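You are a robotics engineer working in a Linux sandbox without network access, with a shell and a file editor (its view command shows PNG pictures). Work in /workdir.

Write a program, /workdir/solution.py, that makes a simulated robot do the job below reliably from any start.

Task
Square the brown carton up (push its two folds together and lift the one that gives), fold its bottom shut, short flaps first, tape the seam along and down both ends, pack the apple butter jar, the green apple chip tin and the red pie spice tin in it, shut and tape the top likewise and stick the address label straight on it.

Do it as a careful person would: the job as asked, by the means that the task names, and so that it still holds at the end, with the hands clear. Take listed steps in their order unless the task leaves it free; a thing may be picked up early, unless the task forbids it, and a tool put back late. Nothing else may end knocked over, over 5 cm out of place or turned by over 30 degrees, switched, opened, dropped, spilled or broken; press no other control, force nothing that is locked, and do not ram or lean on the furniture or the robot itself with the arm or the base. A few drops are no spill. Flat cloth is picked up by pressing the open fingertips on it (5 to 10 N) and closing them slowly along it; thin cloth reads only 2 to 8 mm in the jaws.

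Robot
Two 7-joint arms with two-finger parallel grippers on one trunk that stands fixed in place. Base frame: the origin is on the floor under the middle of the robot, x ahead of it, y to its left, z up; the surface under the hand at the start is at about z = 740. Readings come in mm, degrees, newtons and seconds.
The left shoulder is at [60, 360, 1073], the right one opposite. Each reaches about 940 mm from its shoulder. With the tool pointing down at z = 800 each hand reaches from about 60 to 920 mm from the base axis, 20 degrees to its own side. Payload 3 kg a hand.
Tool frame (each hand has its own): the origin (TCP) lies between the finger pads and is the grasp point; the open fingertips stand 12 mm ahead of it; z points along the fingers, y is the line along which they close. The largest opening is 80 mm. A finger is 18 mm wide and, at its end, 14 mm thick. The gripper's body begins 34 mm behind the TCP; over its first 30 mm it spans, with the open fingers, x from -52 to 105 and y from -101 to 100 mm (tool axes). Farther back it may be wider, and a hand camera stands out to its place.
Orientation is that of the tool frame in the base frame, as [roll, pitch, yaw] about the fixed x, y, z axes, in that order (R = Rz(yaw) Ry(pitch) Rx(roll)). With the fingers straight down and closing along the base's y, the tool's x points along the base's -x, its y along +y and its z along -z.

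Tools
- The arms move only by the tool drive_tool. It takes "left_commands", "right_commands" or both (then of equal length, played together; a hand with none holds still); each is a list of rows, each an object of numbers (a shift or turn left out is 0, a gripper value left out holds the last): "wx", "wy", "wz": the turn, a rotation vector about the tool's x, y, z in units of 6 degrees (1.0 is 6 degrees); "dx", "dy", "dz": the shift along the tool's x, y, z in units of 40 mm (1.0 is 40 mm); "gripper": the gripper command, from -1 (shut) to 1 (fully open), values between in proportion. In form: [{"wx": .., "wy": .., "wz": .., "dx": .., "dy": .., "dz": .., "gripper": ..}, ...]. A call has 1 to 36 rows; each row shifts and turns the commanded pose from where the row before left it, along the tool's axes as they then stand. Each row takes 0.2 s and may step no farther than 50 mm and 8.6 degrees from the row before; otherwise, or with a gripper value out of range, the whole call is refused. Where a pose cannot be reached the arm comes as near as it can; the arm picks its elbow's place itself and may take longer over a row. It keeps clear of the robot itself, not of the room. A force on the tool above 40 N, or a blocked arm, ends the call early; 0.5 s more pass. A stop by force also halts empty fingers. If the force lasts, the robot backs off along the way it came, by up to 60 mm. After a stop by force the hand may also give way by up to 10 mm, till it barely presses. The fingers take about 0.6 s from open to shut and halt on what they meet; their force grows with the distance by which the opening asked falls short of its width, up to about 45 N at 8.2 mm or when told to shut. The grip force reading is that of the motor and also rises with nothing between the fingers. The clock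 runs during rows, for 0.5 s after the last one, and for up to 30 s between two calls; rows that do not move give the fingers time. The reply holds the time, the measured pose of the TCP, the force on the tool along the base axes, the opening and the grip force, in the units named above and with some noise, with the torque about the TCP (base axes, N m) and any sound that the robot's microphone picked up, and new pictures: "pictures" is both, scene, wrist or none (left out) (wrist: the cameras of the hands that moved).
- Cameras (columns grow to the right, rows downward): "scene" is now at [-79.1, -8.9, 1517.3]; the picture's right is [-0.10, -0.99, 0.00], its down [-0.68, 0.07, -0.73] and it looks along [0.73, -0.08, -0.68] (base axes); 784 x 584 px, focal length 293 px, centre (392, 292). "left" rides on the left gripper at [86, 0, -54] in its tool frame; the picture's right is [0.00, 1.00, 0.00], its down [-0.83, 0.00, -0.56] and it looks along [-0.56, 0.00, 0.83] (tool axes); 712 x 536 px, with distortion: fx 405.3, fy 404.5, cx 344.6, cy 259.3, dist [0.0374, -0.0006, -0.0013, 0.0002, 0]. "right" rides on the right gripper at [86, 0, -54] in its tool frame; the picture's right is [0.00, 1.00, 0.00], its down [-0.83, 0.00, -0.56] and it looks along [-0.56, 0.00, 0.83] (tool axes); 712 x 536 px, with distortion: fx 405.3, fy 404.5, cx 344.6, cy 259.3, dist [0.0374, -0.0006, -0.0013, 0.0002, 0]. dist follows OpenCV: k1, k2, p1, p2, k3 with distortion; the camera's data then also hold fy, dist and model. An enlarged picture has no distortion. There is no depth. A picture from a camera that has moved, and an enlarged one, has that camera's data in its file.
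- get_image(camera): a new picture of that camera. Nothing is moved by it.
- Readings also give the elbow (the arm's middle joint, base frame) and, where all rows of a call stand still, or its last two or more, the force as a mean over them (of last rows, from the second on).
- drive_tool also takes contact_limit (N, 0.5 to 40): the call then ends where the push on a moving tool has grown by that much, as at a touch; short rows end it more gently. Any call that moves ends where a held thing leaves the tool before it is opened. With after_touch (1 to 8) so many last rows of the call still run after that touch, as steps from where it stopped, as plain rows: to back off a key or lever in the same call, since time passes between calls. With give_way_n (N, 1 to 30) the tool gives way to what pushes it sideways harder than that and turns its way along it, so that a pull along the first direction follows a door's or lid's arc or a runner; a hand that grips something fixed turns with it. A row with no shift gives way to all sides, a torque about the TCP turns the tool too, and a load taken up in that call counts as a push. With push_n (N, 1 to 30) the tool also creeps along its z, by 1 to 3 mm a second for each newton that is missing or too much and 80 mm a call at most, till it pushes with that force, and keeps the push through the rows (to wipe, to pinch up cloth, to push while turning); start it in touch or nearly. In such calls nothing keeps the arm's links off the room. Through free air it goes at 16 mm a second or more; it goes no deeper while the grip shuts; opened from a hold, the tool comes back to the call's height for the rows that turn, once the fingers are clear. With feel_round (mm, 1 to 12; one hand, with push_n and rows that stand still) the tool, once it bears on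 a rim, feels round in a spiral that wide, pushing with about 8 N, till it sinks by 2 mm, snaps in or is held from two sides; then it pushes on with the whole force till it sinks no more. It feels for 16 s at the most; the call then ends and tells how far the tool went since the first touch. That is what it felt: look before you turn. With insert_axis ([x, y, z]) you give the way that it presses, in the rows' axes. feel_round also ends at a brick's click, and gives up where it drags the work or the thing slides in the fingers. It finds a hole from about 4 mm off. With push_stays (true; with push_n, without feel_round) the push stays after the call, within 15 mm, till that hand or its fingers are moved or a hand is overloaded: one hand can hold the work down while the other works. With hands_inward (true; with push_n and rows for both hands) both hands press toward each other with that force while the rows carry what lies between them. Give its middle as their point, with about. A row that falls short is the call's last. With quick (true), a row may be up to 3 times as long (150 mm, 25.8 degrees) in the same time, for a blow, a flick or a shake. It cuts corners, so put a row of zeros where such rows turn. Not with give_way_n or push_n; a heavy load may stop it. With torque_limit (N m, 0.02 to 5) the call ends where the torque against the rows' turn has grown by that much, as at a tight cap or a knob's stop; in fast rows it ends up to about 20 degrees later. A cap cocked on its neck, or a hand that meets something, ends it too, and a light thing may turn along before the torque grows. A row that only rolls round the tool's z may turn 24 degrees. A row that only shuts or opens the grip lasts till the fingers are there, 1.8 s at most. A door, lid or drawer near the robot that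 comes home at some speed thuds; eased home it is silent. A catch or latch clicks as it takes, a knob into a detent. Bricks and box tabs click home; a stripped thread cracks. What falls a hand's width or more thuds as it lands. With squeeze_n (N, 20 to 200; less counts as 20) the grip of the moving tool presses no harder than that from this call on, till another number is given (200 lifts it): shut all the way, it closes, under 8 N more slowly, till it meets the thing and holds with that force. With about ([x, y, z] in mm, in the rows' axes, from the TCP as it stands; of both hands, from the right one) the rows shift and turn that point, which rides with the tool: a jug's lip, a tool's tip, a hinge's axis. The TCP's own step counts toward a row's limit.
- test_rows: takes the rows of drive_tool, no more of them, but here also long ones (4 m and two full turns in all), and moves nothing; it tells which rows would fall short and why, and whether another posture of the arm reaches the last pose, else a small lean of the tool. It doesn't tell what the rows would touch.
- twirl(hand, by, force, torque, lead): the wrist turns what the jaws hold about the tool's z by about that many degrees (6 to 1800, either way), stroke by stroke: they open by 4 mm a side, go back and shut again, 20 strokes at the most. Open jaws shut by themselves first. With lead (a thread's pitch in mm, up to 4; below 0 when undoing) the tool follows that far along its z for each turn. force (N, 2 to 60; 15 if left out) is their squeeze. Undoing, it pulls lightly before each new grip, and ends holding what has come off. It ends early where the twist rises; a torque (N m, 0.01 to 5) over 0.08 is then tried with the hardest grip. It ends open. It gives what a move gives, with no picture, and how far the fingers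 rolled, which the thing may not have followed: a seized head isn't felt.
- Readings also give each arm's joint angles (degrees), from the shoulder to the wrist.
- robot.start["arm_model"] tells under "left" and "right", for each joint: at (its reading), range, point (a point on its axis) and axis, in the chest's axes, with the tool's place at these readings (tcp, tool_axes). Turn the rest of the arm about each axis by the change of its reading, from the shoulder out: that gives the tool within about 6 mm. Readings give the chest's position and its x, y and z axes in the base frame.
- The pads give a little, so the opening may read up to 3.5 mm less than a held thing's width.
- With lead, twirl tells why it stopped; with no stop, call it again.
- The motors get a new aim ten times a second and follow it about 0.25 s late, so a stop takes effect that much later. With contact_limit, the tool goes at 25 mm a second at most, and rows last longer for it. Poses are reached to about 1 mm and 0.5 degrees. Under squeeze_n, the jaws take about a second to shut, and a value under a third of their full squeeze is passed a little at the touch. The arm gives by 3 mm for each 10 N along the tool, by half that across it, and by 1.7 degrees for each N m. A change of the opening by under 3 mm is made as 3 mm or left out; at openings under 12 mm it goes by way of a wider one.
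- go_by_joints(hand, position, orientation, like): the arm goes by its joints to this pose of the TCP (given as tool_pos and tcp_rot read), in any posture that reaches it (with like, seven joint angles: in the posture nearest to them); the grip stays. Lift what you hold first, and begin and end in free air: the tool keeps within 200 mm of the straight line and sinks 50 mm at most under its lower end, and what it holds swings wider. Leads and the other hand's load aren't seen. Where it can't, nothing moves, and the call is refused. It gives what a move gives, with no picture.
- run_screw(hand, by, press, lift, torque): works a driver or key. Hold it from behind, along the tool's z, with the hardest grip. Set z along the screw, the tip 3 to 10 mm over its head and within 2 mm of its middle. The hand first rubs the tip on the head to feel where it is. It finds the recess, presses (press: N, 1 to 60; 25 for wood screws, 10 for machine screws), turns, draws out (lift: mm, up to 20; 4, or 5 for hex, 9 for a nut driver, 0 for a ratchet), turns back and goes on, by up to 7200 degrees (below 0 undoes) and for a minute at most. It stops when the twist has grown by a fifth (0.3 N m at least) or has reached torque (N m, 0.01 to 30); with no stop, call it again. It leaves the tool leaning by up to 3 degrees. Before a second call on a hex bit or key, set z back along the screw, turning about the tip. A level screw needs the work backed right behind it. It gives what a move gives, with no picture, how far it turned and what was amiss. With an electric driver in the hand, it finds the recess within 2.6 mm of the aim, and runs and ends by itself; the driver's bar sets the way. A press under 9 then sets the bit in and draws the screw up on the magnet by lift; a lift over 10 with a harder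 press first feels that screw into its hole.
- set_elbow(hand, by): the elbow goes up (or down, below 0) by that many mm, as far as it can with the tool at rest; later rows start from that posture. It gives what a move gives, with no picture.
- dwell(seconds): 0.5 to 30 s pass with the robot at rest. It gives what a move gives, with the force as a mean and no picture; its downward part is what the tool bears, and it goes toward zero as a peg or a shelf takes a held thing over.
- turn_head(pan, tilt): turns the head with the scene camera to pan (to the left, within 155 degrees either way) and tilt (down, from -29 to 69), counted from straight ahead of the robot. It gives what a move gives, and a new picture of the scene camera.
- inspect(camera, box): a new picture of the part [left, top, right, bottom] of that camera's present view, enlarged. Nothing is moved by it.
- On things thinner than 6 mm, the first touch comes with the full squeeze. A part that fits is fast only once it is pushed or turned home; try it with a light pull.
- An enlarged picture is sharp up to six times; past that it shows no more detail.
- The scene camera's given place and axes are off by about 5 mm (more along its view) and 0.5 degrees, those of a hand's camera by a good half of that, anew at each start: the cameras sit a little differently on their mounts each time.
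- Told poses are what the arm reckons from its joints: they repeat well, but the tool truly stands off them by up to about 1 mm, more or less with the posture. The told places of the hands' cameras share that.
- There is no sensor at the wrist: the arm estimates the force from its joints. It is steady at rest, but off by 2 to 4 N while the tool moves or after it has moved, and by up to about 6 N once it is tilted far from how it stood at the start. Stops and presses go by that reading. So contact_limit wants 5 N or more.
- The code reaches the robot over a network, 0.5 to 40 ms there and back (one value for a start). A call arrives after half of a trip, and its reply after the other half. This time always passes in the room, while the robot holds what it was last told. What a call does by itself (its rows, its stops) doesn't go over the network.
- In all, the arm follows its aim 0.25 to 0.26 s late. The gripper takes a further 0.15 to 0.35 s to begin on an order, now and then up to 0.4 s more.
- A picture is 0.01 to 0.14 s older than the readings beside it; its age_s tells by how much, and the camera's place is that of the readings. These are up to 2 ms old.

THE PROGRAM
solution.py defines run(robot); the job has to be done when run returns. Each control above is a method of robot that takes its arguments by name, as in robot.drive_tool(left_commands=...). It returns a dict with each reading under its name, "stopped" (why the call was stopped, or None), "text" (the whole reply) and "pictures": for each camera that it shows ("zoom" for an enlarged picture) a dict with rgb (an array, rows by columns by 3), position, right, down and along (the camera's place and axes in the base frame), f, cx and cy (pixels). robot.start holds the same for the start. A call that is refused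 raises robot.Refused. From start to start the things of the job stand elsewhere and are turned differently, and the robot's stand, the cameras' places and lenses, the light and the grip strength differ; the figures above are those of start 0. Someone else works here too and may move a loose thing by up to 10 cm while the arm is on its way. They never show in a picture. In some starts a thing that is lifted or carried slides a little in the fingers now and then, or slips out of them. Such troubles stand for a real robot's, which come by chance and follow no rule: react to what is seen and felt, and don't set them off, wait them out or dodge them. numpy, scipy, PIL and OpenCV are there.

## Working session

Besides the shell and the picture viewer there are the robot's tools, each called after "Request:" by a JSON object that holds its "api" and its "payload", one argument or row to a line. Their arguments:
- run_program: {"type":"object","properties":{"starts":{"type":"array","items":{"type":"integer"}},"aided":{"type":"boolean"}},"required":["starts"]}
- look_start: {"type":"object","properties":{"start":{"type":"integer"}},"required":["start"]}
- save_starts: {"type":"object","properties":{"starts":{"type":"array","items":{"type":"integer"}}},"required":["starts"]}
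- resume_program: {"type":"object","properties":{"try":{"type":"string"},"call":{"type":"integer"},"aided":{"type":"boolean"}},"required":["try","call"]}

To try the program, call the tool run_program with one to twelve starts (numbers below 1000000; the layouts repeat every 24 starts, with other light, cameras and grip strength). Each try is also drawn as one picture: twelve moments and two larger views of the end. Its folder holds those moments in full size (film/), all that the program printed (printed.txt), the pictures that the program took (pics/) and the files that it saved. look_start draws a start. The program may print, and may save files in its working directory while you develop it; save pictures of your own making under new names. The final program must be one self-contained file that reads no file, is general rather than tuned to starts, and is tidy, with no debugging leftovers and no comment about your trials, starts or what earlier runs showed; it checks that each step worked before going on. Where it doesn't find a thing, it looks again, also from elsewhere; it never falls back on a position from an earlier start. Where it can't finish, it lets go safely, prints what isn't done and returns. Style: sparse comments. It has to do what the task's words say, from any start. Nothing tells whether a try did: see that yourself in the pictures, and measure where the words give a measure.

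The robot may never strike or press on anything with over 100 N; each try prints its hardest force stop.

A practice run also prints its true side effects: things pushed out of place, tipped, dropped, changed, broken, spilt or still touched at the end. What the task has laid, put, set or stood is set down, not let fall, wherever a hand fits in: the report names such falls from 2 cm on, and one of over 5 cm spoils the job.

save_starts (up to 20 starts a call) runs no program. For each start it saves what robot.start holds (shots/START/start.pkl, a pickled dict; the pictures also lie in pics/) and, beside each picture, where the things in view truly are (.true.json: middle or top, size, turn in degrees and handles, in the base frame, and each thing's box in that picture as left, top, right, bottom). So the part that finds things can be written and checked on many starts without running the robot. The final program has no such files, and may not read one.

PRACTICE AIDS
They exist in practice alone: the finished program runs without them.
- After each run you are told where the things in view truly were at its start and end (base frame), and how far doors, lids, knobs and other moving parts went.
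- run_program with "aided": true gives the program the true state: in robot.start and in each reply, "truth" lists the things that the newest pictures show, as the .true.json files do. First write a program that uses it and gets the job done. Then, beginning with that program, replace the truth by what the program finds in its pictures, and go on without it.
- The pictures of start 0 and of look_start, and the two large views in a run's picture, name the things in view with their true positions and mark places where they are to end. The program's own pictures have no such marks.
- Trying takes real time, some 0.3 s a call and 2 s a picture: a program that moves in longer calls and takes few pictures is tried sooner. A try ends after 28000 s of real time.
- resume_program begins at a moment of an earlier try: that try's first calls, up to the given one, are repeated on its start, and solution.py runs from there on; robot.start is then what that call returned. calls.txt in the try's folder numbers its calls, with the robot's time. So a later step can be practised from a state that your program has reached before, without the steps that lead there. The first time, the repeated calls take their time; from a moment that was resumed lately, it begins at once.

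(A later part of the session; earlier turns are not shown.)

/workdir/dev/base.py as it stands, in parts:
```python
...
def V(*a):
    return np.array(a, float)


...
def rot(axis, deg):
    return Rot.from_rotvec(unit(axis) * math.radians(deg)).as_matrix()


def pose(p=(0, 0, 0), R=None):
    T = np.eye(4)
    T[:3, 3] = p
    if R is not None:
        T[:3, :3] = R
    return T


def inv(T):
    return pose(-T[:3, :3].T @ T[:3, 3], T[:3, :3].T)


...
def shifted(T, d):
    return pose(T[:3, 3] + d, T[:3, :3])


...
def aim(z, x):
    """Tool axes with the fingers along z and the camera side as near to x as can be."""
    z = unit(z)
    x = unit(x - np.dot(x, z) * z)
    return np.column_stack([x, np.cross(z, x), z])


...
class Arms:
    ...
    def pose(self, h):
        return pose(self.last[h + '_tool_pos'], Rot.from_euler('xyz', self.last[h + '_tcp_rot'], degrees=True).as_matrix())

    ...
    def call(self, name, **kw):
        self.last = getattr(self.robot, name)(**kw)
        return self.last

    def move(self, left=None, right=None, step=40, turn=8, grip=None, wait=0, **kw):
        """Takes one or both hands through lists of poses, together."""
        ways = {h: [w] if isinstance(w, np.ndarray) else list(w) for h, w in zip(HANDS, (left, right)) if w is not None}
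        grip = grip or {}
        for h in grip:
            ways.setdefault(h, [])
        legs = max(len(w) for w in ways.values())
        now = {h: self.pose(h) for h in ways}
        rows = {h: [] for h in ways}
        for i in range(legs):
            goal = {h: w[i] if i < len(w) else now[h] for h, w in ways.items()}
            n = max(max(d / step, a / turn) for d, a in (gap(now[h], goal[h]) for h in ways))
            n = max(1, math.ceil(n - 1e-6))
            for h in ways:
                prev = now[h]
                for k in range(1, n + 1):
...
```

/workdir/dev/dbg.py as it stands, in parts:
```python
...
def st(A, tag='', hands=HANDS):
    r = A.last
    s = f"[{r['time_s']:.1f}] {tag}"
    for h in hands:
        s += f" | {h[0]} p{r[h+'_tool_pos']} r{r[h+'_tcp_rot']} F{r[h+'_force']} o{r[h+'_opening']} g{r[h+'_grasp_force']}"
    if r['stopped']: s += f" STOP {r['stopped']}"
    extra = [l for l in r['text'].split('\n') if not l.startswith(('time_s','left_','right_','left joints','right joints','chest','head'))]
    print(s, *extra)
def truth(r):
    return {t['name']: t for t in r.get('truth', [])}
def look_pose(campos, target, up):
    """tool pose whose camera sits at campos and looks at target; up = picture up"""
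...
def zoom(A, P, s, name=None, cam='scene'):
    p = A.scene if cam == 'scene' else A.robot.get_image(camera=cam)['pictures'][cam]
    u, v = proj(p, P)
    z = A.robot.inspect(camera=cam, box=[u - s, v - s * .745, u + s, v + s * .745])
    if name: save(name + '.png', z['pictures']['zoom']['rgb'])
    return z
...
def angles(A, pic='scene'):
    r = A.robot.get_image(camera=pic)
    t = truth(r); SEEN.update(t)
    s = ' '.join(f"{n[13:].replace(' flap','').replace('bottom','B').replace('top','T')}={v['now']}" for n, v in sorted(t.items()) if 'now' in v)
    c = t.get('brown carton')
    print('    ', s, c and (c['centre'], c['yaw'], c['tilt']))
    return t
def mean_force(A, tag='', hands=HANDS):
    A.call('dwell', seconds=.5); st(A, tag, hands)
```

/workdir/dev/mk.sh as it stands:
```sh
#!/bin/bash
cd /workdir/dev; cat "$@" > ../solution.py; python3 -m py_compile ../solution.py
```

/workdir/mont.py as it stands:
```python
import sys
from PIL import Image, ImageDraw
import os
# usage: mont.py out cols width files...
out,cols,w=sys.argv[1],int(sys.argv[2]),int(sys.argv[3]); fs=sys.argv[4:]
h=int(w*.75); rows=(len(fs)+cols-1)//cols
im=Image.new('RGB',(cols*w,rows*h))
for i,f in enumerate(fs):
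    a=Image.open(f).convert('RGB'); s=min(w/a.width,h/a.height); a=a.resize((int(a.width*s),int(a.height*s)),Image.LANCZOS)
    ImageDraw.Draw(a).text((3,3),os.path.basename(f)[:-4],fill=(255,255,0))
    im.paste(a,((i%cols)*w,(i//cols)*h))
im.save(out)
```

```bash
cd /workdir; R=$(ls -d runs/* | tail -1); cat $R/printed.txt; python3 mont.py v/a.png 4 490 $R/s*.png
```

```text
[5.1] above | l p[582.3, 315.9, 769.9] r[-180.0, 0.0, 92.0] F[-0.6, 2.0, 0.7] o45.0 g0.1 | r p[595.4, -88.6, 770.2] r[179.9, 0.3, -87.7] F[-0.9, -0.3, -0.2] o45.0 g0.1
[9.0] touch | l p[582.7, 315.7, 752.3] r[-180.0, 0.0, 92.0] F[0.2, 3.1, 1.0] o45.0 g0.0
[13.0] touch | r p[596.8, -88.1, 752.3] r[179.9, 0.3, -87.7] F[-0.5, 0.5, 0.6] o45.0 g0.1
[16.2] low | l p[583.1, 306.2, 756.1] r[180.0, 20.0, 91.8] F[-1.1, 2.6, 1.8] o45.0 g0.1 | r p[596.2, -81.0, 753.7] r[180.0, 8.1, -88.1] F[-0.9, 0.4, 0.6] o45.0 g0.0
[18.8] near | l p[582.9, 291.8, 756.4] r[-180.0, 20.0, 92.3] F[-0.1, 4.3, 0.8] o45.0 g0.0 | r p[595.4, -70.7, 754.9] r[180.0, 8.1, -88.1] F[-0.2, 0.0, 0.5] o45.0 g0.1
     back B=0.0 back T=0.0 back wall=178.0 front B=0.0 front T=0.0 left B=0.0 left T=0.0 left wall=2.0 ([587.0, 181.0, 742.0], -88.0, 0)
[20.6] phi 4 | l p[582.8, 292.1, 756.7] r[-180.0, 20.0, 92.3] F[-0.5, 4.7, 1.6] o45.0 g0.0 | r p[595.5, -67.4, 756.6] r[180.0, 7.7, -87.8] F[0.1, 0.1, 0.1] o45.0 g0.1
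     back B=0.0 back T=0.0 back wall=178.0 front B=0.0 front T=0.0 left B=0.0 left T=0.0 left wall=2.0 ([588.0, 183.0, 742.0], -88.0, 0)
[22.5] phi 7 | l p[582.8, 292.0, 756.7] r[-180.0, 20.0, 92.3] F[-0.5, 4.4, 1.6] o45.0 g0.4 | r p[595.7, -66.4, 764.6] r[180.0, 7.7, -87.8] F[-0.9, -0.2, 0.0] o45.0 g0.2
     back B=0.0 back T=0.0 back wall=178.0 front B=0.0 front T=0.0 left B=0.0 left T=0.0 left wall=2.0 ([588.0, 183.0, 742.0], -88.0, 0)
[24.5] phi 10 | l p[582.8, 292.0, 756.7] r[-180.0, 20.0, 92.3] F[-0.5, 4.3, 1.7] o45.0 g0.1 | r p[595.7, -65.7, 771.2] r[180.0, 8.2, -88.3] F[-1.0, 0.8, 0.2] o45.0 g0.0
     back B=0.0 back T=0.0 back wall=178.0 front B=0.0 front T=0.0 left B=0.0 left T=0.0 left wall=2.0 ([588.0, 183.0, 742.0], -88.0, 0)
[26.9] phi 15 | l p[582.8, 292.0, 756.7] r[-180.0, 20.0, 92.4] F[-0.5, 4.2, 1.7] o45.0 g0.2 | r p[596.1, -63.4, 783.1] r[-180.0, 8.2, -87.8] F[-0.1, -0.5, -0.3] o45.0 g0.0
     back B=0.0 back T=0.0 back wall=178.0 front B=0.0 front T=0.0 left B=0.0 left T=0.0 left wall=2.0 ([588.0, 183.0, 742.0], -88.0, 0)
[29.4] phi 20 | l p[582.8, 292.0, 756.7] r[180.0, 20.0, 92.3] F[-0.8, 4.4, 1.6] o45.1 g0.0 | r p[595.3, -59.6, 795.2] r[-180.0, 8.2, -88.3] F[-0.2, -0.7, -1.1] o45.0 g0.0
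     back B=0.0 back T=0.0 back wall=178.0 front B=0.0 front T=0.0 left B=0.0 left T=0.0 left wall=2.0 right B=-0.0 ([588.0, 183.0, 742.0], -88.0, 0)
[32.4] phi 30 | l p[582.8, 292.0, 756.7] r[180.0, 20.0, 92.4] F[-0.6, 4.2, 1.6] o45.0 g0.0 | r p[595.2, -49.1, 816.8] r[180.0, 7.9, -88.0] F[-0.9, -1.3, 1.2] o45.0 g0.1
     back B=0.0 back T=0.0 back wall=178.0 front B=0.0 front T=0.0 left B=0.0 left T=0.0 left wall=2.0 right B=-0.0 ([588.0, 183.0, 742.0], -88.0, 0)
[36.0] phi 45 | l p[582.8, 291.9, 756.7] r[180.0, 20.0, 92.4] F[-0.6, 4.2, 1.6] o45.0 g0.1 | r p[594.0, -27.0, 846.0] r[180.0, 7.9, -88.0] F[-0.5, 0.1, 0.8] o45.0 g0.1
     back B=0.0 back T=0.0 back wall=178.0 front B=0.0 front T=0.0 left B=0.0 left T=0.0 left wall=2.0 right B=-0.0 ([588.0, 183.0, 742.0], -88.0, 0)
[39.6] phi 60 | l p[582.8, 292.0, 756.7] r[180.0, 20.0, 92.4] F[-0.6, 4.2, 1.6] o45.0 g0.1 | r p[593.1, 2.5, 868.6] r[180.0, 7.9, -88.0] F[-0.8, -1.1, -0.2] o45.0 g0.1
     back B=0.0 back T=0.0 back wall=178.0 front B=0.0 front T=0.0 left B=0.0 left T=0.0 left wall=2.0 right B=-0.0 ([588.0, 183.0, 742.0], -88.0, 0)
[42.8] phi 72 | l p[582.8, 292.0, 756.7] r[180.0, 20.0, 92.4] F[-0.6, 4.0, 1.6] o45.0 g0.0 | r p[591.7, 28.8, 880.0] r[180.0, 7.9, -88.0] F[-0.3, -0.6, -0.2] o45.0 g0.1
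     back B=0.0 back T=0.0 back wall=178.0 front B=0.0 front T=0.0 left B=0.0 left T=0.0 left wall=2.0 right B=-0.0 ([588.0, 183.0, 742.0], -88.0, 0)
[46.0] released | l p[582.8, 292.0, 756.7] r[180.0, 20.0, 92.3] F[-0.6, 4.3, 1.6] o45.0 g0.1 | r p[595.6, -50.8, 880.3] r[180.0, 7.9, -88.0] F[-0.9, 0.1, 0.5] o45.0 g0.1
     back B=0.0 back T=0.0 back wall=178.0 front B=0.0 front T=0.0 left B=0.0 left T=0.0 left wall=2.0 right B=-0.0 ([588.0, 183.0, 742.0], -88.0, 0)
     back B=0.0 back T=0.0 back wall=178.0 front B=0.0 front T=-0.0 left B=0.0 left T=0.0 left wall=2.0 right B=-0.0 ([588.0, 183.0, 742.0], -88.0, 0)
```

View /workdir/v/a.png

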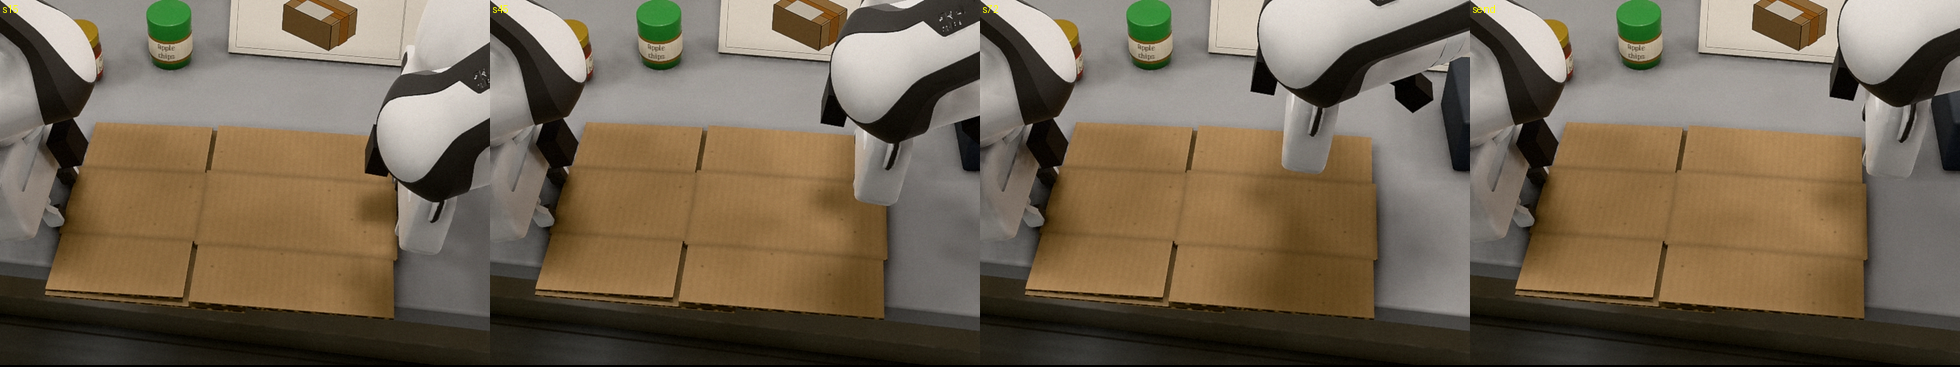

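```bash
cd /workdir/dev; python3 - <<'EOF'
s=open('dbg.py').read()
s=s.replace('''s += f" | {h[0]} p{r[h+'_tool_pos']} r{r[h+'_tcp_rot']} F{r[h+'_force']} o{r[h+'_opening']} g{r[h+'_grasp_force']}"''','''s += f" |{h[0]} p" + ','.join(f'{v:.1f}' for v in r[h+'_tool_pos']) + ' F' + ','.join(f'{v:.1f}' for v in r[h+'_force']) + f" o{r[h+'_opening']:.0f} g{r[h+'_grasp_force']:.0f}"''')
s=s.replace("print(s, *extra)","print(s, *[x[:150] for x in extra])")
open('dbg.py','w').write(s)
EOF
cat > e3.py <<'EOF'

def run(robot):
    A = Arms(robot)
    A.scene = robot.start['pictures']['scene']
    t = truth(robot.start)['brown carton']
    c = V(*t['centre'][:2], 740); e = rot(Z, t['yaw']) @ X; f = np.cross(Z, e)
    def L(u, z, tilt): return pose(c + u * e + z * Z, aim(rot(f, -tilt) @ -Z, -e))
    def R(u, z, tilt): return pose(c + u * e + z * Z, aim(rot(f, tilt) @ -Z, e))
    A.move(L(-125, 150, 0), R(262, 150, 0), grip={'left': 45, 'right': 45})
    A.move(L(-125, 30, 0), R(262, 30, 0))
    A.move(L(-112, 14.5, 8), R(255, 14.5, 8), step=10); mean_force(A, 'low')
    A.move(right=R(225, 14.5, 8), step=1.5, contact_limit=6); mean_force(A, 'touch'); angles(A)
    u0 = (A.pose('right')[:3, 3] - c) @ e; print(u0)
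    for phi in (2, 4, 7, 10, 15, 20, 30, 45, 60, 72):
        u = u0 - 140 + 140 * math.cos(math.radians(phi)) - 2; z = 140 * math.sin(math.radians(phi))
        A.move(right=R(u, max(14.5, z + 8), 8), step=4); mean_force(A, f'phi {phi}'); angles(A)
        if phi in (15, 45, 72): zoom(A, c + 70 * e + 50 * Z, 90, f's{phi}')
    A.move(right=R(u + 9 + 80, z + 7, 8), step=10); mean_force(A, 'released'); angles(A)
    A.call('dwell', seconds=10); angles(A)
    zoom(A, c + 70 * e + 50 * Z, 90, 'send')
EOF
./mk.sh base.py dbg.py e3.py
```

```text
(no output)
```

Request:
{"api": "run_program", "payload": {
  "starts": [22],
  "aided": true
}}

```text
start 22: the program ran to its end; ended at 50 s after 46 calls; force stops 1, the hardest at 42 N; side effects: none; picture: runs/007_start22/film.png
truly, at the start (base frame, mm): brown carton middle [587.0, 181.0, 742.0], turned -88.0 degrees; apple butter jar middle [789.0, 324.0, 773.0], turned 128.0 degrees; brown carton inside top [543.0, 180.0, 813.0], turned -88.0 degrees; green apple chip tin middle [836.0, 224.0, 775.0], turned 150.0 degrees; red pie spice tin middle [604.0, 394.0, 767.0], turned 114.0 degrees; address label middle [720.0, -196.0, 815.0], turned -84.0 degrees; brown carton left bottom flap middle [504.0, 208.0, 748.0], turned to 0.0 degrees (shut 90.0, open 0.0); brown carton left wall middle [586.0, 211.0, 748.0], turned to 2.0 degrees (shut 90.0, open 0.0); brown carton back top flap middle [679.0, 45.0, 751.0], turned to 0.0 degrees (shut 90.0, open 0.0); brown carton front bottom flap middle [501.0, 178.0, 742.0], turned to 0.0 degrees (shut 90.0, open 0.0); brown carton back wall middle [592.0, 41.0, 751.0], turned to 178.0 degrees (shut 90.0, open 0.0); brown carton left top flap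 middle [669.0, 214.0, 748.0], turned to 0.0 degrees (shut 90.0, open 0.0); brown carton back bottom flap middle [506.0, 38.0, 751.0], turned to 0.0 degrees (shut 90.0, open 0.0); label feeder middle [746.0, -194.0, 777.0], turned -84.0 degrees; brown carton front top flap middle [674.0, 184.0, 742.0], turned to 0.0 degrees (shut 90.0, open 0.0); leaflet middle [949.0, -54.0, 873.0], turned -89.0 degrees
truly, at the end (base frame, mm): brown carton middle [587.0, 223.0, 742.0], turned -88.0 degrees; apple butter jar middle [789.0, 324.0, 773.0], turned 128.0 degrees; brown carton inside top [543.0, 221.0, 814.0], turned -88.0 degrees; green apple chip tin middle [836.0, 224.0, 775.0], turned 150.0 degrees; red pie spice tin middle [605.0, 394.0, 767.0], turned 114.0 degrees; address label middle [720.0, -196.0, 815.0], turned -84.0 degrees; brown carton left wall middle [586.0, 253.0, 748.0], turned to 2.0 degrees (shut 90.0, open 0.0); brown carton left top flap middle [668.0, 256.0, 748.0], turned to 0.1 degrees (shut 90.0, open 0.0); brown carton left bottom flap middle [504.0, 250.0, 748.0], turned to 0.1 degrees (shut 90.0, open 0.0); brown carton front top flap middle [673.0, 226.0, 742.0], turned to 0.0 degrees (shut 90.0, open 0.0); brown carton front bottom flap middle [501.0, 220.0, 742.0], turned to -0.1 degrees (shut 90.0, open 0.0); brown carton right wall middle [594.0, 53.0, 744.0], turned to 2.0 degrees (shut 90.0, open 0.0); brown carton back wall middle [592.0, 83.0, 751.0], turned to 178.0 degrees (shut 90.0, open 0.0); brown carton right bottom flap middle [511.0, 50.0, 744.0], turned to 0.1 degrees (shut 90.0, open 0.0); brown carton right top flap middle [676.0, 56.0, 744.0], turned to 0.1 degrees (shut 90.0, open 0.0); brown carton back bottom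 flap middle [506.0, 80.0, 750.0], turned to 0.3 degrees (shut 90.0, open 0.0)
truly, parts that move: brown carton left bottom flap turns from 90 (shut) to 0 (open) degrees: 0 at the start, 0 to 0.1 on the way, 0.1 at the end; brown carton left wall turns from 90 (shut) to 0 (open) degrees: 2 at the start, 2 to 2 on the way, 2 at the end; brown carton back top flap turns from 90 (shut) to 0 (open) degrees: 0 at the start, 0 to 0.3 on the way, 0.3 at the end; brown carton front bottom flap turns from 90 (shut) to 0 (open) degrees: 0 at the start, -0.1 to 0 on the way, -0.1 at the end; brown carton back wall turns from 90 (shut) to 0 (open) degrees: 178 at the start, 178 to 178 on the way, 178 at the end; brown carton left top flap turns from 90 (shut) to 0 (open) degrees: 0 at the start, 0 to 0.1 on the way, 0.1 at the end; brown carton back bottom flap turns from 90 (shut) to 0 (open) degrees: 0 at the start, 0 to 0.3 on the way, 0.3 at the end; brown carton front top flap turns from 90 (shut) to 0 (open) degrees: 0 at the start, 0 to 0 on the way, 0 at the end
583.8,295.2,758.7 F-1.5,5.0,3.5 o45 g0 |r p595.9,-62.6,764.5 F0.3,-4.7,-1.1 o45 g0
     back B=0.0 back T=0.0 back wall=178.0 front B=0.0 front T=0.0 left B=0.0 left T=0.0 left wall=2.0 ([587.0, 187.0, 745.0], -88.0, 2)
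[17.1] phi 10 |l p583.8,295.3,759.0 F-1.4,5.3,3.8 o45 g0 |r p594.9,-60.5,772.9 F0.5,-3.8,-0.6 o45 g0
     back B=0.0 back T=0.0 back wall=178.0 front B=0.0 front T=0.0 left B=0.0 left T=0.0 left wall=2.0 ([587.0, 189.0, 747.0], -88.0, 3)
[19.3] phi 15 |l p583.9,295.5,759.1 F-1.5,5.6,4.1 o45 g0 |r p595.5,-58.8,784.2 F0.5,-3.9,-0.3 o45 g0
     back B=0.0 back T=0.0 back wall=178.0 front B=0.0 front T=0.0 left B=0.0 left T=0.0 left wall=2.0 ([587.0, 190.0, 751.0], -88.0, 5)
[21.8] phi 20 |l p583.9,295.8,759.4 F-1.5,6.3,4.6 o45 g0 |r p596.0,-56.2,795.7 F-0.3,-3.8,-0.1 o45 g0
     back B=0.0 back T=0.0 back wall=178.0 front B=0.0 front T=0.0 left B=0.0 left T=0.0 left wall=2.0 right B=-0.0 ([587.0, 192.0, 754.0], -88.0, 7)
[24.7] phi 30 |l p584.4,297.3,760.5 F-1.7,9.6,7.1 o45 g0 |r p594.9,-46.3,818.3 F-0.2,-9.5,1.9 o45 g0
     back B=0.0 back T=0.0 back wall=178.0 front B=0.0 front T=0.0 left B=0.0 left T=0.0 left wall=2.0 right B=-0.0 ([587.0, 199.0, 761.0], -88.0, 11)
[28.3] phi 45 |l p585.3,301.4,763.3 F-0.9,18.3,12.6 o45 g0 |r p596.6,-28.0,848.8 F0.3,-24.1,4.5 o45 g0
     back B=0.0 back T=0.0 back wall=178.0 front B=0.0 front T=0.0 left B=0.0 left T=0.0 left wall=2.0 right B=-0.0 ([587.0, 211.0, 770.0], -88.0, 16)
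[31.5] phi 60 |l p586.2,306.1,765.5 F-1.7,2.1,1.0 o45 g0 |r p597.1,-13.9,862.6 F-0.2,-0.9,-0.3 o45 g0 stops so far: 1, the hardest at 42 N
     back B=0.3 back T=0.3 back wall=178.0 front B=-0.1 front T=0.0 left B=0.1 left T=0.1 left wall=2.0 right B=0.1 right wall=2.0 ([587.0, 223.0, 742.0], -88.0, 0)
[35.7] phi 72 |l p586.2,306.4,765.5 F-1.7,2.1,0.9 o45 g0 |r p591.4,33.4,880.3 F-0.7,-0.6,0.4 o45 g0 stops so far: 1, the hardest at 42 N
     back B=0.3 back T=0.3 back wall=178.0 front B=-0.1 front T=0.0 left B=0.1 left T=0.1 left wall=2.0 right B=0.1 right wall=2.0 ([587.0, 223.0, 742.0], -88.0, 0)
[39.1] released |l p586.2,306.3,765.5 F-1.7,2.1,1.0 o45 g0 |r p596.0,-55.3,879.8 F-0.1,-1.9,0.6 o45 g0 stops so far: 1, the hardest at 42 N
     back B=0.3 back T=0.3 back wall=178.0 front B=-0.1 front T=0.0 left B=0.1 left T=0.1 left wall=2.0 right B=0.1 ([587.0, 223.0, 742.0], -88.0, 0)
     back B=0.3 back T=0.3 back wall=178.0 front B=-0.1 front T=0.0 left B=0.1 left T=0.1 left wall=2.0 right B=0.1 ([587.0, 223.0, 742.0], -88.0, 0)
```

```bash
cd /workdir; R=$(ls -d runs/* | tail -1); head -5 $R/printed.txt; python3 mont.py v/a.png 4 490 $R/s*.png
```

```text
[6.2] low |l p583.8,293.8,757.6 F-1.6,3.6,5.2 o45 g0 |r p595.4,-73.7,754.4 F0.7,-0.3,-0.3 o45 g0
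[9.6] touch |l p584.0,294.6,758.4 F-0.6,3.1,1.4 o45 g0 |r p596.0,-65.2,753.9 F0.6,0.1,0.1 o45 g0
     back B=0.0 back T=0.0 back wall=178.0 front B=0.0 front T=0.0 left B=0.0 left T=0.0 left wall=2.0 ([587.0, 185.0, 742.0], -88.0, 0)
246.3641170824239
[11.4] phi 2 |l p583.7,295.2,758.3 F-1.4,5.2,2.5 o45 g0 |r p594.9,-64.0,755.0 F0.0,-2.7,-1.3 o45 g0
```

View /workdir/v/a.png

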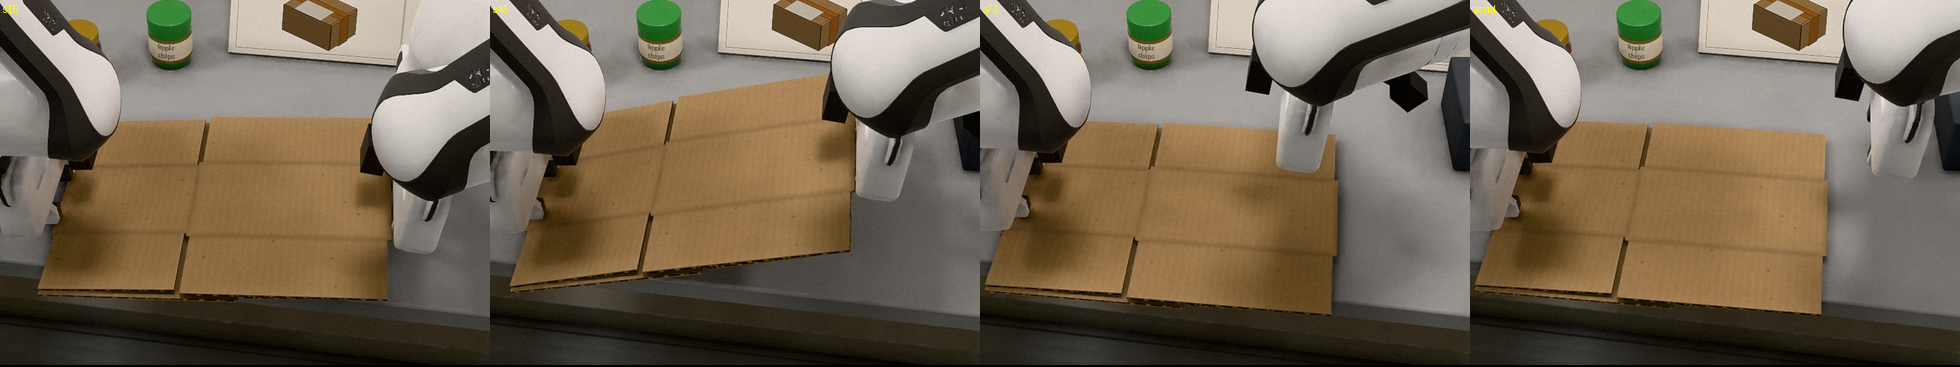

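```bash
cd /workdir/dev; cat > e3.py <<'EOF'

def run(robot):
    A = Arms(robot)
    A.scene = robot.start['pictures']['scene']
    t = truth(robot.start)['brown carton']
    c = V(*t['centre'][:2], 740); e = rot(Z, t['yaw']) @ X; f = np.cross(Z, e)
    def L(u, z, tilt): return pose(c + u * e + z * Z, aim(rot(f, -tilt) @ -Z, -e))
    def R(u, z, tilt): return pose(c + u * e + z * Z, aim(rot(f, tilt) @ -Z, e))
    A.move(L(-122, 150, 0), R(262, 150, 0), grip={'left': 45, 'right': 45})
    A.move(L(-122, 30, 0), R(262, 30, 0))
    A.move(L(-122, 13, 0), R(262, 13, 0), step=10); mean_force(A, 'low')
    A.move(L(-112, 13, 0), R(252, 13, 0), step=3); mean_force(A, 'low')
    for u in (248, 245, 242, 239, 236, 233):
        A.move(right=R(u, 13, 0), step=2); mean_force(A, f'u {u}'); angles(A)
        if u in (245, 239, 233): zoom(A, c + 70 * e + 20 * Z, 80, f's{u}')
EOF
./mk.sh base.py dbg.py e3.py
```

```text
(no output)
```

Request:
{"api": "run_program", "payload": {
  "starts": [22]
}}

```text
start 22: the program crashed; ended at 0 s after 0 calls; force stops 0; side effects: none; picture: runs/008_start22/film.png
truly, at the start (base frame, mm): brown carton middle [587.0, 181.0, 742.0], turned -88.0 degrees; apple butter jar middle [789.0, 324.0, 773.0], turned 128.0 degrees; brown carton inside top [543.0, 180.0, 813.0], turned -88.0 degrees; green apple chip tin middle [836.0, 224.0, 775.0], turned 150.0 degrees; red pie spice tin middle [604.0, 394.0, 767.0], turned 114.0 degrees; address label middle [720.0, -196.0, 815.0], turned -84.0 degrees; brown carton left bottom flap middle [504.0, 208.0, 748.0], turned to 0.0 degrees (shut 90.0, open 0.0); brown carton left wall middle [586.0, 211.0, 748.0], turned to 2.0 degrees (shut 90.0, open 0.0); brown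 carton back top flap middle [679.0, 45.0, 751.0], turned to 0.0 degrees (shut 90.0, open 0.0); brown carton front bottom flap middle [501.0, 178.0, 742.0], turned to 0.0 degrees (shut 90.0, open 0.0); brown carton back wall middle [592.0, 41.0, 751.0], turned to 178.0 degrees (shut 90.0, open 0.0); brown carton left top flap middle [669.0, 214.0, 748.0], turned to 0.0 degrees (shut 90.0, open 0.0); brown carton back bottom flap middle [506.0, 38.0, 751.0], turned to 0.0 degrees (shut 90.0, open 0.0); label feeder middle [746.0, -194.0, 777.0], turned -84.0 degrees; brown carton front top flap middle [674.0, 184.0, 742.0], turned to 0.0 degrees (shut 90.0, open 0.0); leaflet middle [949.0, -54.0, 873.0], turned -89.0 degrees
truly, at the end (base frame, mm): brown carton middle [587.0, 181.0, 742.0], turned -88.0 degrees; apple butter jar middle [789.0, 324.0, 773.0], turned 128.0 degrees; brown carton inside top [543.0, 180.0, 813.0], turned -88.0 degrees; green apple chip tin middle [836.0, 224.0, 775.0], turned 150.0 degrees; red pie spice tin middle [604.0, 394.0, 767.0], turned 114.0 degrees; address label middle [720.0, -196.0, 815.0], turned -84.0 degrees; brown carton left bottom flap middle [504.0, 208.0, 748.0], turned to 0.0 degrees (shut 90.0, open 0.0); brown carton left wall middle [586.0, 211.0, 748.0], turned to 2.0 degrees (shut 90.0, open 0.0); brown carton back top flap middle [679.0, 45.0, 751.0], turned to 0.0 degrees (shut 90.0, open 0.0); brown carton front bottom flap middle [501.0, 178.0, 742.0], turned to 0.0 degrees (shut 90.0, open 0.0); brown carton back wall middle [592.0, 41.0, 751.0], turned to 178.0 degrees (shut 90.0, open 0.0); brown carton left top flap middle [669.0, 214.0, 748.0], turned to 0.0 degrees (shut 90.0, open 0.0); brown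 carton back bottom flap middle [506.0, 38.0, 751.0], turned to 0.0 degrees (shut 90.0, open 0.0); label feeder middle [746.0, -194.0, 777.0], turned -84.0 degrees; brown carton front top flap middle [674.0, 184.0, 742.0], turned to 0.0 degrees (shut 90.0, open 0.0); leaflet middle [949.0, -54.0, 873.0], turned -89.0 degrees
truly, parts that move: brown carton left bottom flap turns from 90 (shut) to 0 (open) degrees: 0 at the start, 0 to 0 on the way, 0 at the end; brown carton left wall turns from 90 (shut) to 0 (open) degrees: 2 at the start, 2 to 2 on the way, 2 at the end; brown carton back top flap turns from 90 (shut) to 0 (open) degrees: 0 at the start, 0 to 0 on the way, 0 at the end; brown carton front bottom flap turns from 90 (shut) to 0 (open) degrees: 0 at the start, 0 to 0 on the way, 0 at the end; brown carton back wall turns from 90 (shut) to 0 (open) degrees: 178 at the start, 178 to 178 on the way, 178 at the end; brown carton left top flap turns from 90 (shut) to 0 (open) degrees: 0 at the start, 0 to 0 on the way, 0 at the end; brown carton back bottom flap turns from 90 (shut) to 0 (open) degrees: 0 at the start, 0 to 0 on the way, 0 at the end; brown carton front top flap turns from 90 (shut) to 0 (open) degrees: 0 at the start, 0 to 0 on the way, 0 at the end
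Traceback (most recent call last):
  File "solution.py", line 170, in run
    t = truth(robot.start)['brown carton']
        ~~~~~~~~~~~~~~~~~~^^^^^^^^^^^^^^^^
KeyError: 'brown carton'
```

Request:
{"api": "run_program", "payload": {
  "starts": [22],
  "aided": true
}}

```text
start 22: the program ran to its end; ended at 21 s after 27 calls; force stops 0; side effects: parcel is still touched; parcel right is still touched; parcel back is still touched; parcel left is still touched; picture: runs/009_start22/film.png
truly, at the start (base frame, mm): brown carton middle [587.0, 181.0, 742.0], turned -88.0 degrees; apple butter jar middle [789.0, 324.0, 773.0], turned 128.0 degrees; brown carton inside top [543.0, 180.0, 813.0], turned -88.0 degrees; green apple chip tin middle [836.0, 224.0, 775.0], turned 150.0 degrees; red pie spice tin middle [604.0, 394.0, 767.0], turned 114.0 degrees; address label middle [720.0, -196.0, 815.0], turned -84.0 degrees; brown carton left bottom flap middle [504.0, 208.0, 748.0], turned to 0.0 degrees (shut 90.0, open 0.0); brown carton left wall middle [586.0, 211.0, 748.0], turned to 2.0 degrees (shut 90.0, open 0.0); brown carton back top flap middle [679.0, 45.0, 751.0], turned to 0.0 degrees (shut 90.0, open 0.0); brown carton front bottom flap middle [501.0, 178.0, 742.0], turned to 0.0 degrees (shut 90.0, open 0.0); brown carton back wall middle [592.0, 41.0, 751.0], turned to 178.0 degrees (shut 90.0, open 0.0); brown carton left top flap middle [669.0, 214.0, 748.0], turned to 0.0 degrees (shut 90.0, open 0.0); brown carton back bottom flap middle [506.0, 38.0, 751.0], turned to 0.0 degrees (shut 90.0, open 0.0); label feeder middle [746.0, -194.0, 777.0], turned -84.0 degrees; brown carton front top flap middle [674.0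, 184.0, 742.0], turned to 0.0 degrees (shut 90.0, open 0.0); leaflet middle [949.0, -54.0, 873.0], turned -89.0 degrees
truly, at the end (base frame, mm): brown carton middle [588.0, 193.0, 742.0], turned -88.0 degrees; apple butter jar middle [789.0, 324.0, 773.0], turned 128.0 degrees; brown carton inside top [543.0, 192.0, 814.0], turned -88.0 degrees; green apple chip tin middle [836.0, 224.0, 775.0], turned 150.0 degrees; red pie spice tin middle [604.0, 394.0, 767.0], turned 114.0 degrees; address label middle [720.0, -196.0, 815.0], turned -84.0 degrees; brown carton left wall middle [587.0, 224.0, 748.0], turned to 2.0 degrees (shut 90.0, open 0.0); brown carton right wall middle [594.0, 23.0, 744.0], turned to 2.0 degrees (shut 90.0, open 0.0); brown carton back wall middle [593.0, 54.0, 751.0], turned to 178.0 degrees (shut 90.0, open 0.0); brown carton left bottom flap middle [504.0, 221.0, 748.0], turned to 0.0 degrees (shut 90.0, open 0.0); brown carton right bottom flap middle [512.0, 21.0, 744.0], turned to -0.0 degrees (shut 90.0, open 0.0); brown carton left top flap middle [669.0, 227.0, 748.0], turned to 0.0 degrees (shut 90.0, open 0.0); brown carton right top flap middle [676.0, 27.0, 744.0], turned to -0.0 degrees (shut 90.0, open 0.0); brown carton back bottom flap middle [507.0, 51.0, 751.0], turned to 0.0 degrees (shut 90.0, open 0.0); brown carton front bottom flap middle [501.0, 190.0, 742.0], turned to 0.0 degrees (shut 90.0, open 0.0); brown carton back top flap middle [679.0, 57.0, 751.0], turned to 0.0 degrees (shut 90.0, open 0.0)
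truly, parts that move: brown carton left bottom flap turns from 90 (shut) to 0 (open) degrees: 0 at the start, 0 to 0 on the way, 0 at the end; brown carton left wall turns from 90 (shut) to 0 (open) degrees: 2 at the start, 2 to 2 on the way, 2 at the end; brown carton back top flap turns from 90 (shut) to 0 (open) degrees: 0 at the start, 0 to 0 on the way, 0 at the end; brown carton front bottom flap turns from 90 (shut) to 0 (open) degrees: 0 at the start, 0 to 0 on the way, 0 at the end; brown carton back wall turns from 90 (shut) to 0 (open) degrees: 178 at the start, 178 to 178 on the way, 178 at the end; brown carton left top flap turns from 90 (shut) to 0 (open) degrees: 0 at the start, 0 to 0 on the way, 0 at the end; brown carton back bottom flap turns from 90 (shut) to 0 (open) degrees: 0 at the start, 0 to 0 on the way, 0 at the end; brown carton front top flap turns from 90 (shut) to 0 (open) degrees: 0 at the start, 0 to 0 on the way, 0 at the end
[6.2] low |l p582.1,302.7,753.2 F-0.6,1.6,-0.2 o45 g0 |r p596.1,-80.6,753.5 F0.6,-0.2,-0.5 o45 g0
[8.5] low |l p583.2,293.6,753.2 F-0.4,3.9,0.1 o45 g0 |r p595.7,-71.7,753.2 F0.8,-0.5,-0.2 o45 g0
[10.7] u 248 |l p583.2,293.6,753.1 F-0.5,3.9,0.1 o45 g0 |r p595.3,-66.9,752.7 F-0.1,-0.8,0.5 o45 g0
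     back B=0.0 back T=0.0 back wall=178.0 front B=0.0 front T=0.0 left B=0.0 left T=0.0 left wall=2.0 ([587.0, 182.0, 742.0], -88.0, 0)
[12.7] u 245 |l p583.2,293.9,753.2 F-0.7,5.3,-0.1 o45 g0 |r p595.6,-63.7,752.7 F1.0,-1.4,0.6 o45 g0
     back B=0.0 back T=0.0 back wall=178.0 front B=0.0 front T=0.0 left B=0.0 left T=0.0 left wall=2.0 ([588.0, 185.0, 742.0], -88.0, 0)
[14.7] u 242 |l p583.1,294.6,753.1 F-0.7,7.0,0.0 o45 g0 |r p595.9,-62.5,752.9 F0.4,-4.1,0.5 o45 g0
     back B=0.0 back T=0.0 back wall=178.0 front B=0.0 front T=0.0 left B=0.0 left T=0.0 left wall=2.0 right B=-0.0 ([588.0, 186.0, 742.0], -88.0, 0)
[16.9] u 239 |l p583.3,296.7,753.2 F-0.8,11.1,0.2 o45 g0 |r p596.6,-60.2,752.8 F0.1,-9.3,1.5 o45 g0
     back B=0.0 back T=0.0 back wall=178.0 front B=0.0 front T=0.0 left B=0.0 left T=0.0 left wall=2.0 right B=-0.0 ([588.0, 188.0, 742.0], -88.0, 0)
[19.1] u 236 |l p582.9,299.1,753.2 F-0.5,16.3,0.7 o45 g0 |r p594.7,-57.7,752.9 F1.8,-14.8,0.6 o45 g0
     back B=0.0 back T=0.0 back wall=178.0 front B=0.0 front T=0.0 left B=0.0 left T=0.0 left wall=2.0 right B=-0.0 ([587.0, 191.0, 742.0], -88.0, 0)
[21.3] u 233 |l p583.1,301.7,753.0 F-0.3,21.6,0.4 o45 g0 |r p596.0,-55.0,752.7 F1.3,-20.9,2.2 o45 g0
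     back B=0.0 back T=0.0 back wall=178.0 front B=0.0 front T=0.0 left B=0.0 left T=0.0 left wall=2.0 right B=-0.0 ([588.0, 193.0, 742.0], -88.0, 0)
```

```bash
cd /workdir/dev; cat > e4.py <<'EOF'

def run(robot):
    A = Arms(robot)
    A.scene = robot.get_image(camera='scene')['pictures']['scene']
    c = V(587, 181, 740); e = rot(Z, -88) @ X; f = np.cross(Z, e)
    def rel(h, d): A.move(**{h: shifted(A.pose(h), d)}, step=2)
    for i in range(3):
        rel('right', -4 * e); mean_force(A, 'push'); angles(A)
    for i in range(5):
        rel('right', 5 * Z); mean_force(A, 'lift'); angles(A)
    zoom(A, c + 70 * e + 20 * Z, 80, f's')
EOF
./mk.sh base.py dbg.py e4.py
```

```text
(no output)
```

Request:
{"api": "resume_program", "payload": {
  "try": "009_start22",
  "call": 27,
  "aided": true
}}

```text
start 22: the program ran to its end; ended at 38 s after 26 calls; force stops 0; side effects: parcel right is still touched; parcel left is still touched; picture: runs/010_start22/film.png
truly, at the start (base frame, mm): brown carton middle [587.0, 181.0, 742.0], turned -88.0 degrees; apple butter jar middle [789.0, 324.0, 773.0], turned 128.0 degrees; brown carton inside top [543.0, 180.0, 813.0], turned -88.0 degrees; green apple chip tin middle [836.0, 224.0, 775.0], turned 150.0 degrees; red pie spice tin middle [604.0, 394.0, 767.0], turned 114.0 degrees; address label middle [720.0, -196.0, 815.0], turned -84.0 degrees; brown carton left bottom flap middle [504.0, 208.0, 748.0], turned to 0.0 degrees (shut 90.0, open 0.0); brown carton left wall middle [586.0, 211.0, 748.0], turned to 2.0 degrees (shut 90.0, open 0.0); brown carton back top flap middle [679.0, 45.0, 751.0], turned to 0.0 degrees (shut 90.0, open 0.0); brown carton front bottom flap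 middle [501.0, 178.0, 742.0], turned to 0.0 degrees (shut 90.0, open 0.0); brown carton back wall middle [592.0, 41.0, 751.0], turned to 178.0 degrees (shut 90.0, open 0.0); brown carton left top flap middle [669.0, 214.0, 748.0], turned to 0.0 degrees (shut 90.0, open 0.0); brown carton back bottom flap middle [506.0, 38.0, 751.0], turned to 0.0 degrees (shut 90.0, open 0.0); label feeder middle [746.0, -194.0, 777.0], turned -84.0 degrees; brown carton front top flap middle [674.0, 184.0, 742.0], turned to 0.0 degrees (shut 90.0, open 0.0); leaflet middle [949.0, -54.0, 873.0], turned -89.0 degrees
truly, at the end (base frame, mm): brown carton middle [589.0, 198.0, 742.0], turned -88.0 degrees; apple butter jar middle [789.0, 324.0, 773.0], turned 128.0 degrees; brown carton inside top [545.0, 196.0, 813.0], turned -88.0 degrees; green apple chip tin middle [836.0, 224.0, 775.0], turned 150.0 degrees; red pie spice tin middle [604.0, 394.0, 767.0], turned 114.0 degrees; address label middle [720.0, -196.0, 815.0], turned -84.0 degrees; brown carton left wall middle [588.0, 230.0, 763.0], turned to 14.3 degrees (shut 90.0, open 0.0); brown carton right wall middle [595.0, 29.0, 759.0], turned to 14.3 degrees (shut 90.0, open 0.0); brown carton back wall middle [594.0, 62.0, 780.0], turned to 165.7 degrees (shut 90.0, open 0.0); brown carton left bottom flap middle [506.0, 227.0, 763.0], turned to 0.0 degrees (shut 90.0, open 0.0); brown carton right bottom flap middle [513.0, 27.0, 759.0], turned to -0.0 degrees (shut 90.0, open 0.0); brown carton left top flap middle [670.0, 233.0, 763.0], turned to 0.0 degrees (shut 90.0, open 0.0); brown carton right top flap middle [678.0, 33.0, 759.0], turned to -0.0 degrees (shut 90.0, open 0.0); brown carton front bottom flap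 middle [503.0, 195.0, 742.0], turned to 0.0 degrees (shut 90.0, open 0.0); brown carton back bottom flap middle [508.0, 59.0, 780.0], turned to 0.0 degrees (shut 90.0, open 0.0); brown carton back top flap middle [681.0, 65.0, 780.0], turned to 0.0 degrees (shut 90.0, open 0.0)
truly, parts that move: brown carton left bottom flap turns from 90 (shut) to 0 (open) degrees: 0 at the start, 0 to 0 on the way, 0 at the end; brown carton left wall turns from 90 (shut) to 0 (open) degrees: 2 at the start, 2 to 14.3 on the way, 14.3 at the end; brown carton back top flap turns from 90 (shut) to 0 (open) degrees: 0 at the start, 0 to 0 on the way, 0 at the end; brown carton front bottom flap turns from 90 (shut) to 0 (open) degrees: 0 at the start, 0 to 0 on the way, 0 at the end; brown carton back wall turns from 90 (shut) to 0 (open) degrees: 178 at the start, 165.7 to 178 on the way, 165.7 at the end; brown carton left top flap turns from 90 (shut) to 0 (open) degrees: 0 at the start, 0 to 0 on the way, 0 at the end; brown carton back bottom flap turns from 90 (shut) to 0 (open) degrees: 0 at the start, 0 to 0 on the way, 0 at the end; brown carton front top flap turns from 90 (shut) to 0 (open) degrees: 0 at the start, 0 to 0 on the way, 0 at the end
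[23.4] push |l p583.2,303.9,752.9 F-1.4,26.0,0.9 o45 g0 |r p596.8,-53.1,752.7 F0.4,-25.4,2.5 o45 g0
     back B=0.0 back T=0.0 back wall=178.0 front B=0.0 front T=0.0 left B=0.0 left T=0.0 left wall=2.0 right B=-0.0 ([588.0, 196.0, 742.0], -88.0, 0)
[25.4] push |l p583.0,305.5,753.1 F-1.8,28.8,-0.1 o45 g0 |r p597.3,-51.4,752.6 F0.8,-29.6,2.7 o45 g0
     back B=0.0 back T=0.0 back wall=178.0 front B=0.0 front T=0.0 left B=0.0 left T=0.0 left wall=2.0 right B=-0.0 ([589.0, 197.0, 742.0], -88.0, 0)
[27.4] push |l p583.1,307.0,753.3 F-1.5,31.8,1.0 o45 g0 |r p597.4,-49.7,752.5 F1.9,-33.5,4.6 o45 g0
     back B=0.0 back T=0.0 back wall=178.0 front B=0.0 front T=0.0 left B=0.0 left T=0.0 left wall=2.0 right B=-0.0 ([589.0, 199.0, 742.0], -88.0, 0)
[29.6] lift |l p582.9,307.3,752.9 F-1.4,33.1,0.6 o45 g0 |r p597.1,-49.2,756.2 F1.7,-32.5,0.5 o45 g0
     back B=0.0 back T=0.0 back wall=176.7 front B=0.0 front T=0.0 left B=0.0 left T=0.0 left wall=3.4 right B=-0.0 ([589.0, 199.0, 742.0], -88.0, 0)
[31.8] lift |l p582.9,307.3,753.0 F-1.5,33.2,0.8 o45 g0 |r p597.2,-48.9,761.3 F1.4,-33.0,1.2 o45 g0
     back B=0.0 back T=0.0 back wall=174.5 front B=0.0 front T=0.0 left B=0.0 left T=0.0 left wall=5.5 right B=-0.0 ([589.0, 199.0, 742.0], -88.0, 0)
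[33.9] lift |l p582.8,307.3,753.1 F-1.6,33.0,0.9 o45 g0 |r p597.5,-48.5,766.9 F1.3,-31.4,1.6 o45 g0
     back B=0.0 back T=0.0 back wall=172.3 front B=0.0 front T=0.0 left B=0.0 left T=0.0 left wall=7.7 right B=-0.0 ([589.0, 199.0, 742.0], -88.0, 0)
[36.1] lift |l p582.8,307.0,753.1 F-1.7,32.5,0.8 o45 g0 |r p597.0,-47.9,772.6 F1.9,-30.0,3.6 o45 g0
     back B=0.0 back T=0.0 back wall=169.9 front B=0.0 front T=0.0 left B=0.0 left T=0.0 left wall=10.2 right B=-0.0 ([589.0, 199.0, 742.0], -88.0, 0)
[38.3] lift |l p582.8,306.4,753.1 F-1.9,31.6,1.0 o45 g1 |r p597.2,-46.9,778.6 F0.2,-28.2,4.2 o45 g0
     back B=0.0 back T=0.0 back wall=165.7 front B=0.0 front T=0.0 left B=0.0 left T=0.0 left wall=14.3 right B=-0.0 ([589.0, 198.0, 742.0], -88.0, 0)
```

```bash
cd /workdir/dev; python3 - <<'EOF'
s=open('base.py').read()
s=s.replace("now = {h: self.pose(h) for h in ways}","now = {h: self.aimed[h] for h in ways}")
s=s.replace("""            if r['stopped']:
                break
        return r
""","""            if r['stopped']:
                break
        for h in ways:
            self.aimed[h] = self.pose(h) if r['stopped'] else now[h]
        return r
""")
open('base.py','w').write(s)
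EOF
cat > e4.py <<'EOF'

def run(robot):
    A = Arms(robot)
    A.scene = robot.get_image(camera='scene')['pictures']['scene']
    c = V(589, 198, 740); e = rot(Z, -88) @ X; f = np.cross(Z, e)
    A.aimed['right'] = shifted(A.pose('right'), -12.5 * e - 1.2 * Z)
    A.aimed['left'] = shifted(A.pose('left'), 13 * e)
    def R(u, z, tilt): return pose(c + u * e + z * Z, aim(rot(f, tilt) @ -Z, e))
    print(inv(pose(c, np.column_stack([e, f, Z]))) @ A.pose('right')[:, 3], inv(pose(c, np.column_stack([e, f, Z]))) @ A.pose('left')[:, 3])
    A.move(left=shifted(A.aimed['left'], -12 * e), right=shifted(A.aimed['right'], 10 * e + 3 * Z), step=2); mean_force(A, 'relax'); angles(A)
    for phi in (20, 30, 45, 60, 72):
        u = 100 + 140 * math.cos(math.radians(phi)); z = 140 * math.sin(math.radians(phi))
        A.move(right=R(u + 9, z + 4, 0), step=4); mean_force(A, f'phi {phi}'); angles(A)
        if phi in (45, 72): zoom(A, c + 70 * e + 50 * Z, 90, f's{phi}')
    A.move(right=R(u + 9 + 80, z + 7, 0), step=10); mean_force(A, 'released'); angles(A)
    A.call('dwell', seconds=10); angles(A)
    zoom(A, c + 70 * e + 50 * Z, 90, 'send')
EOF
./mk.sh base.py dbg.py e4.py
```

```text
(no output)
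```

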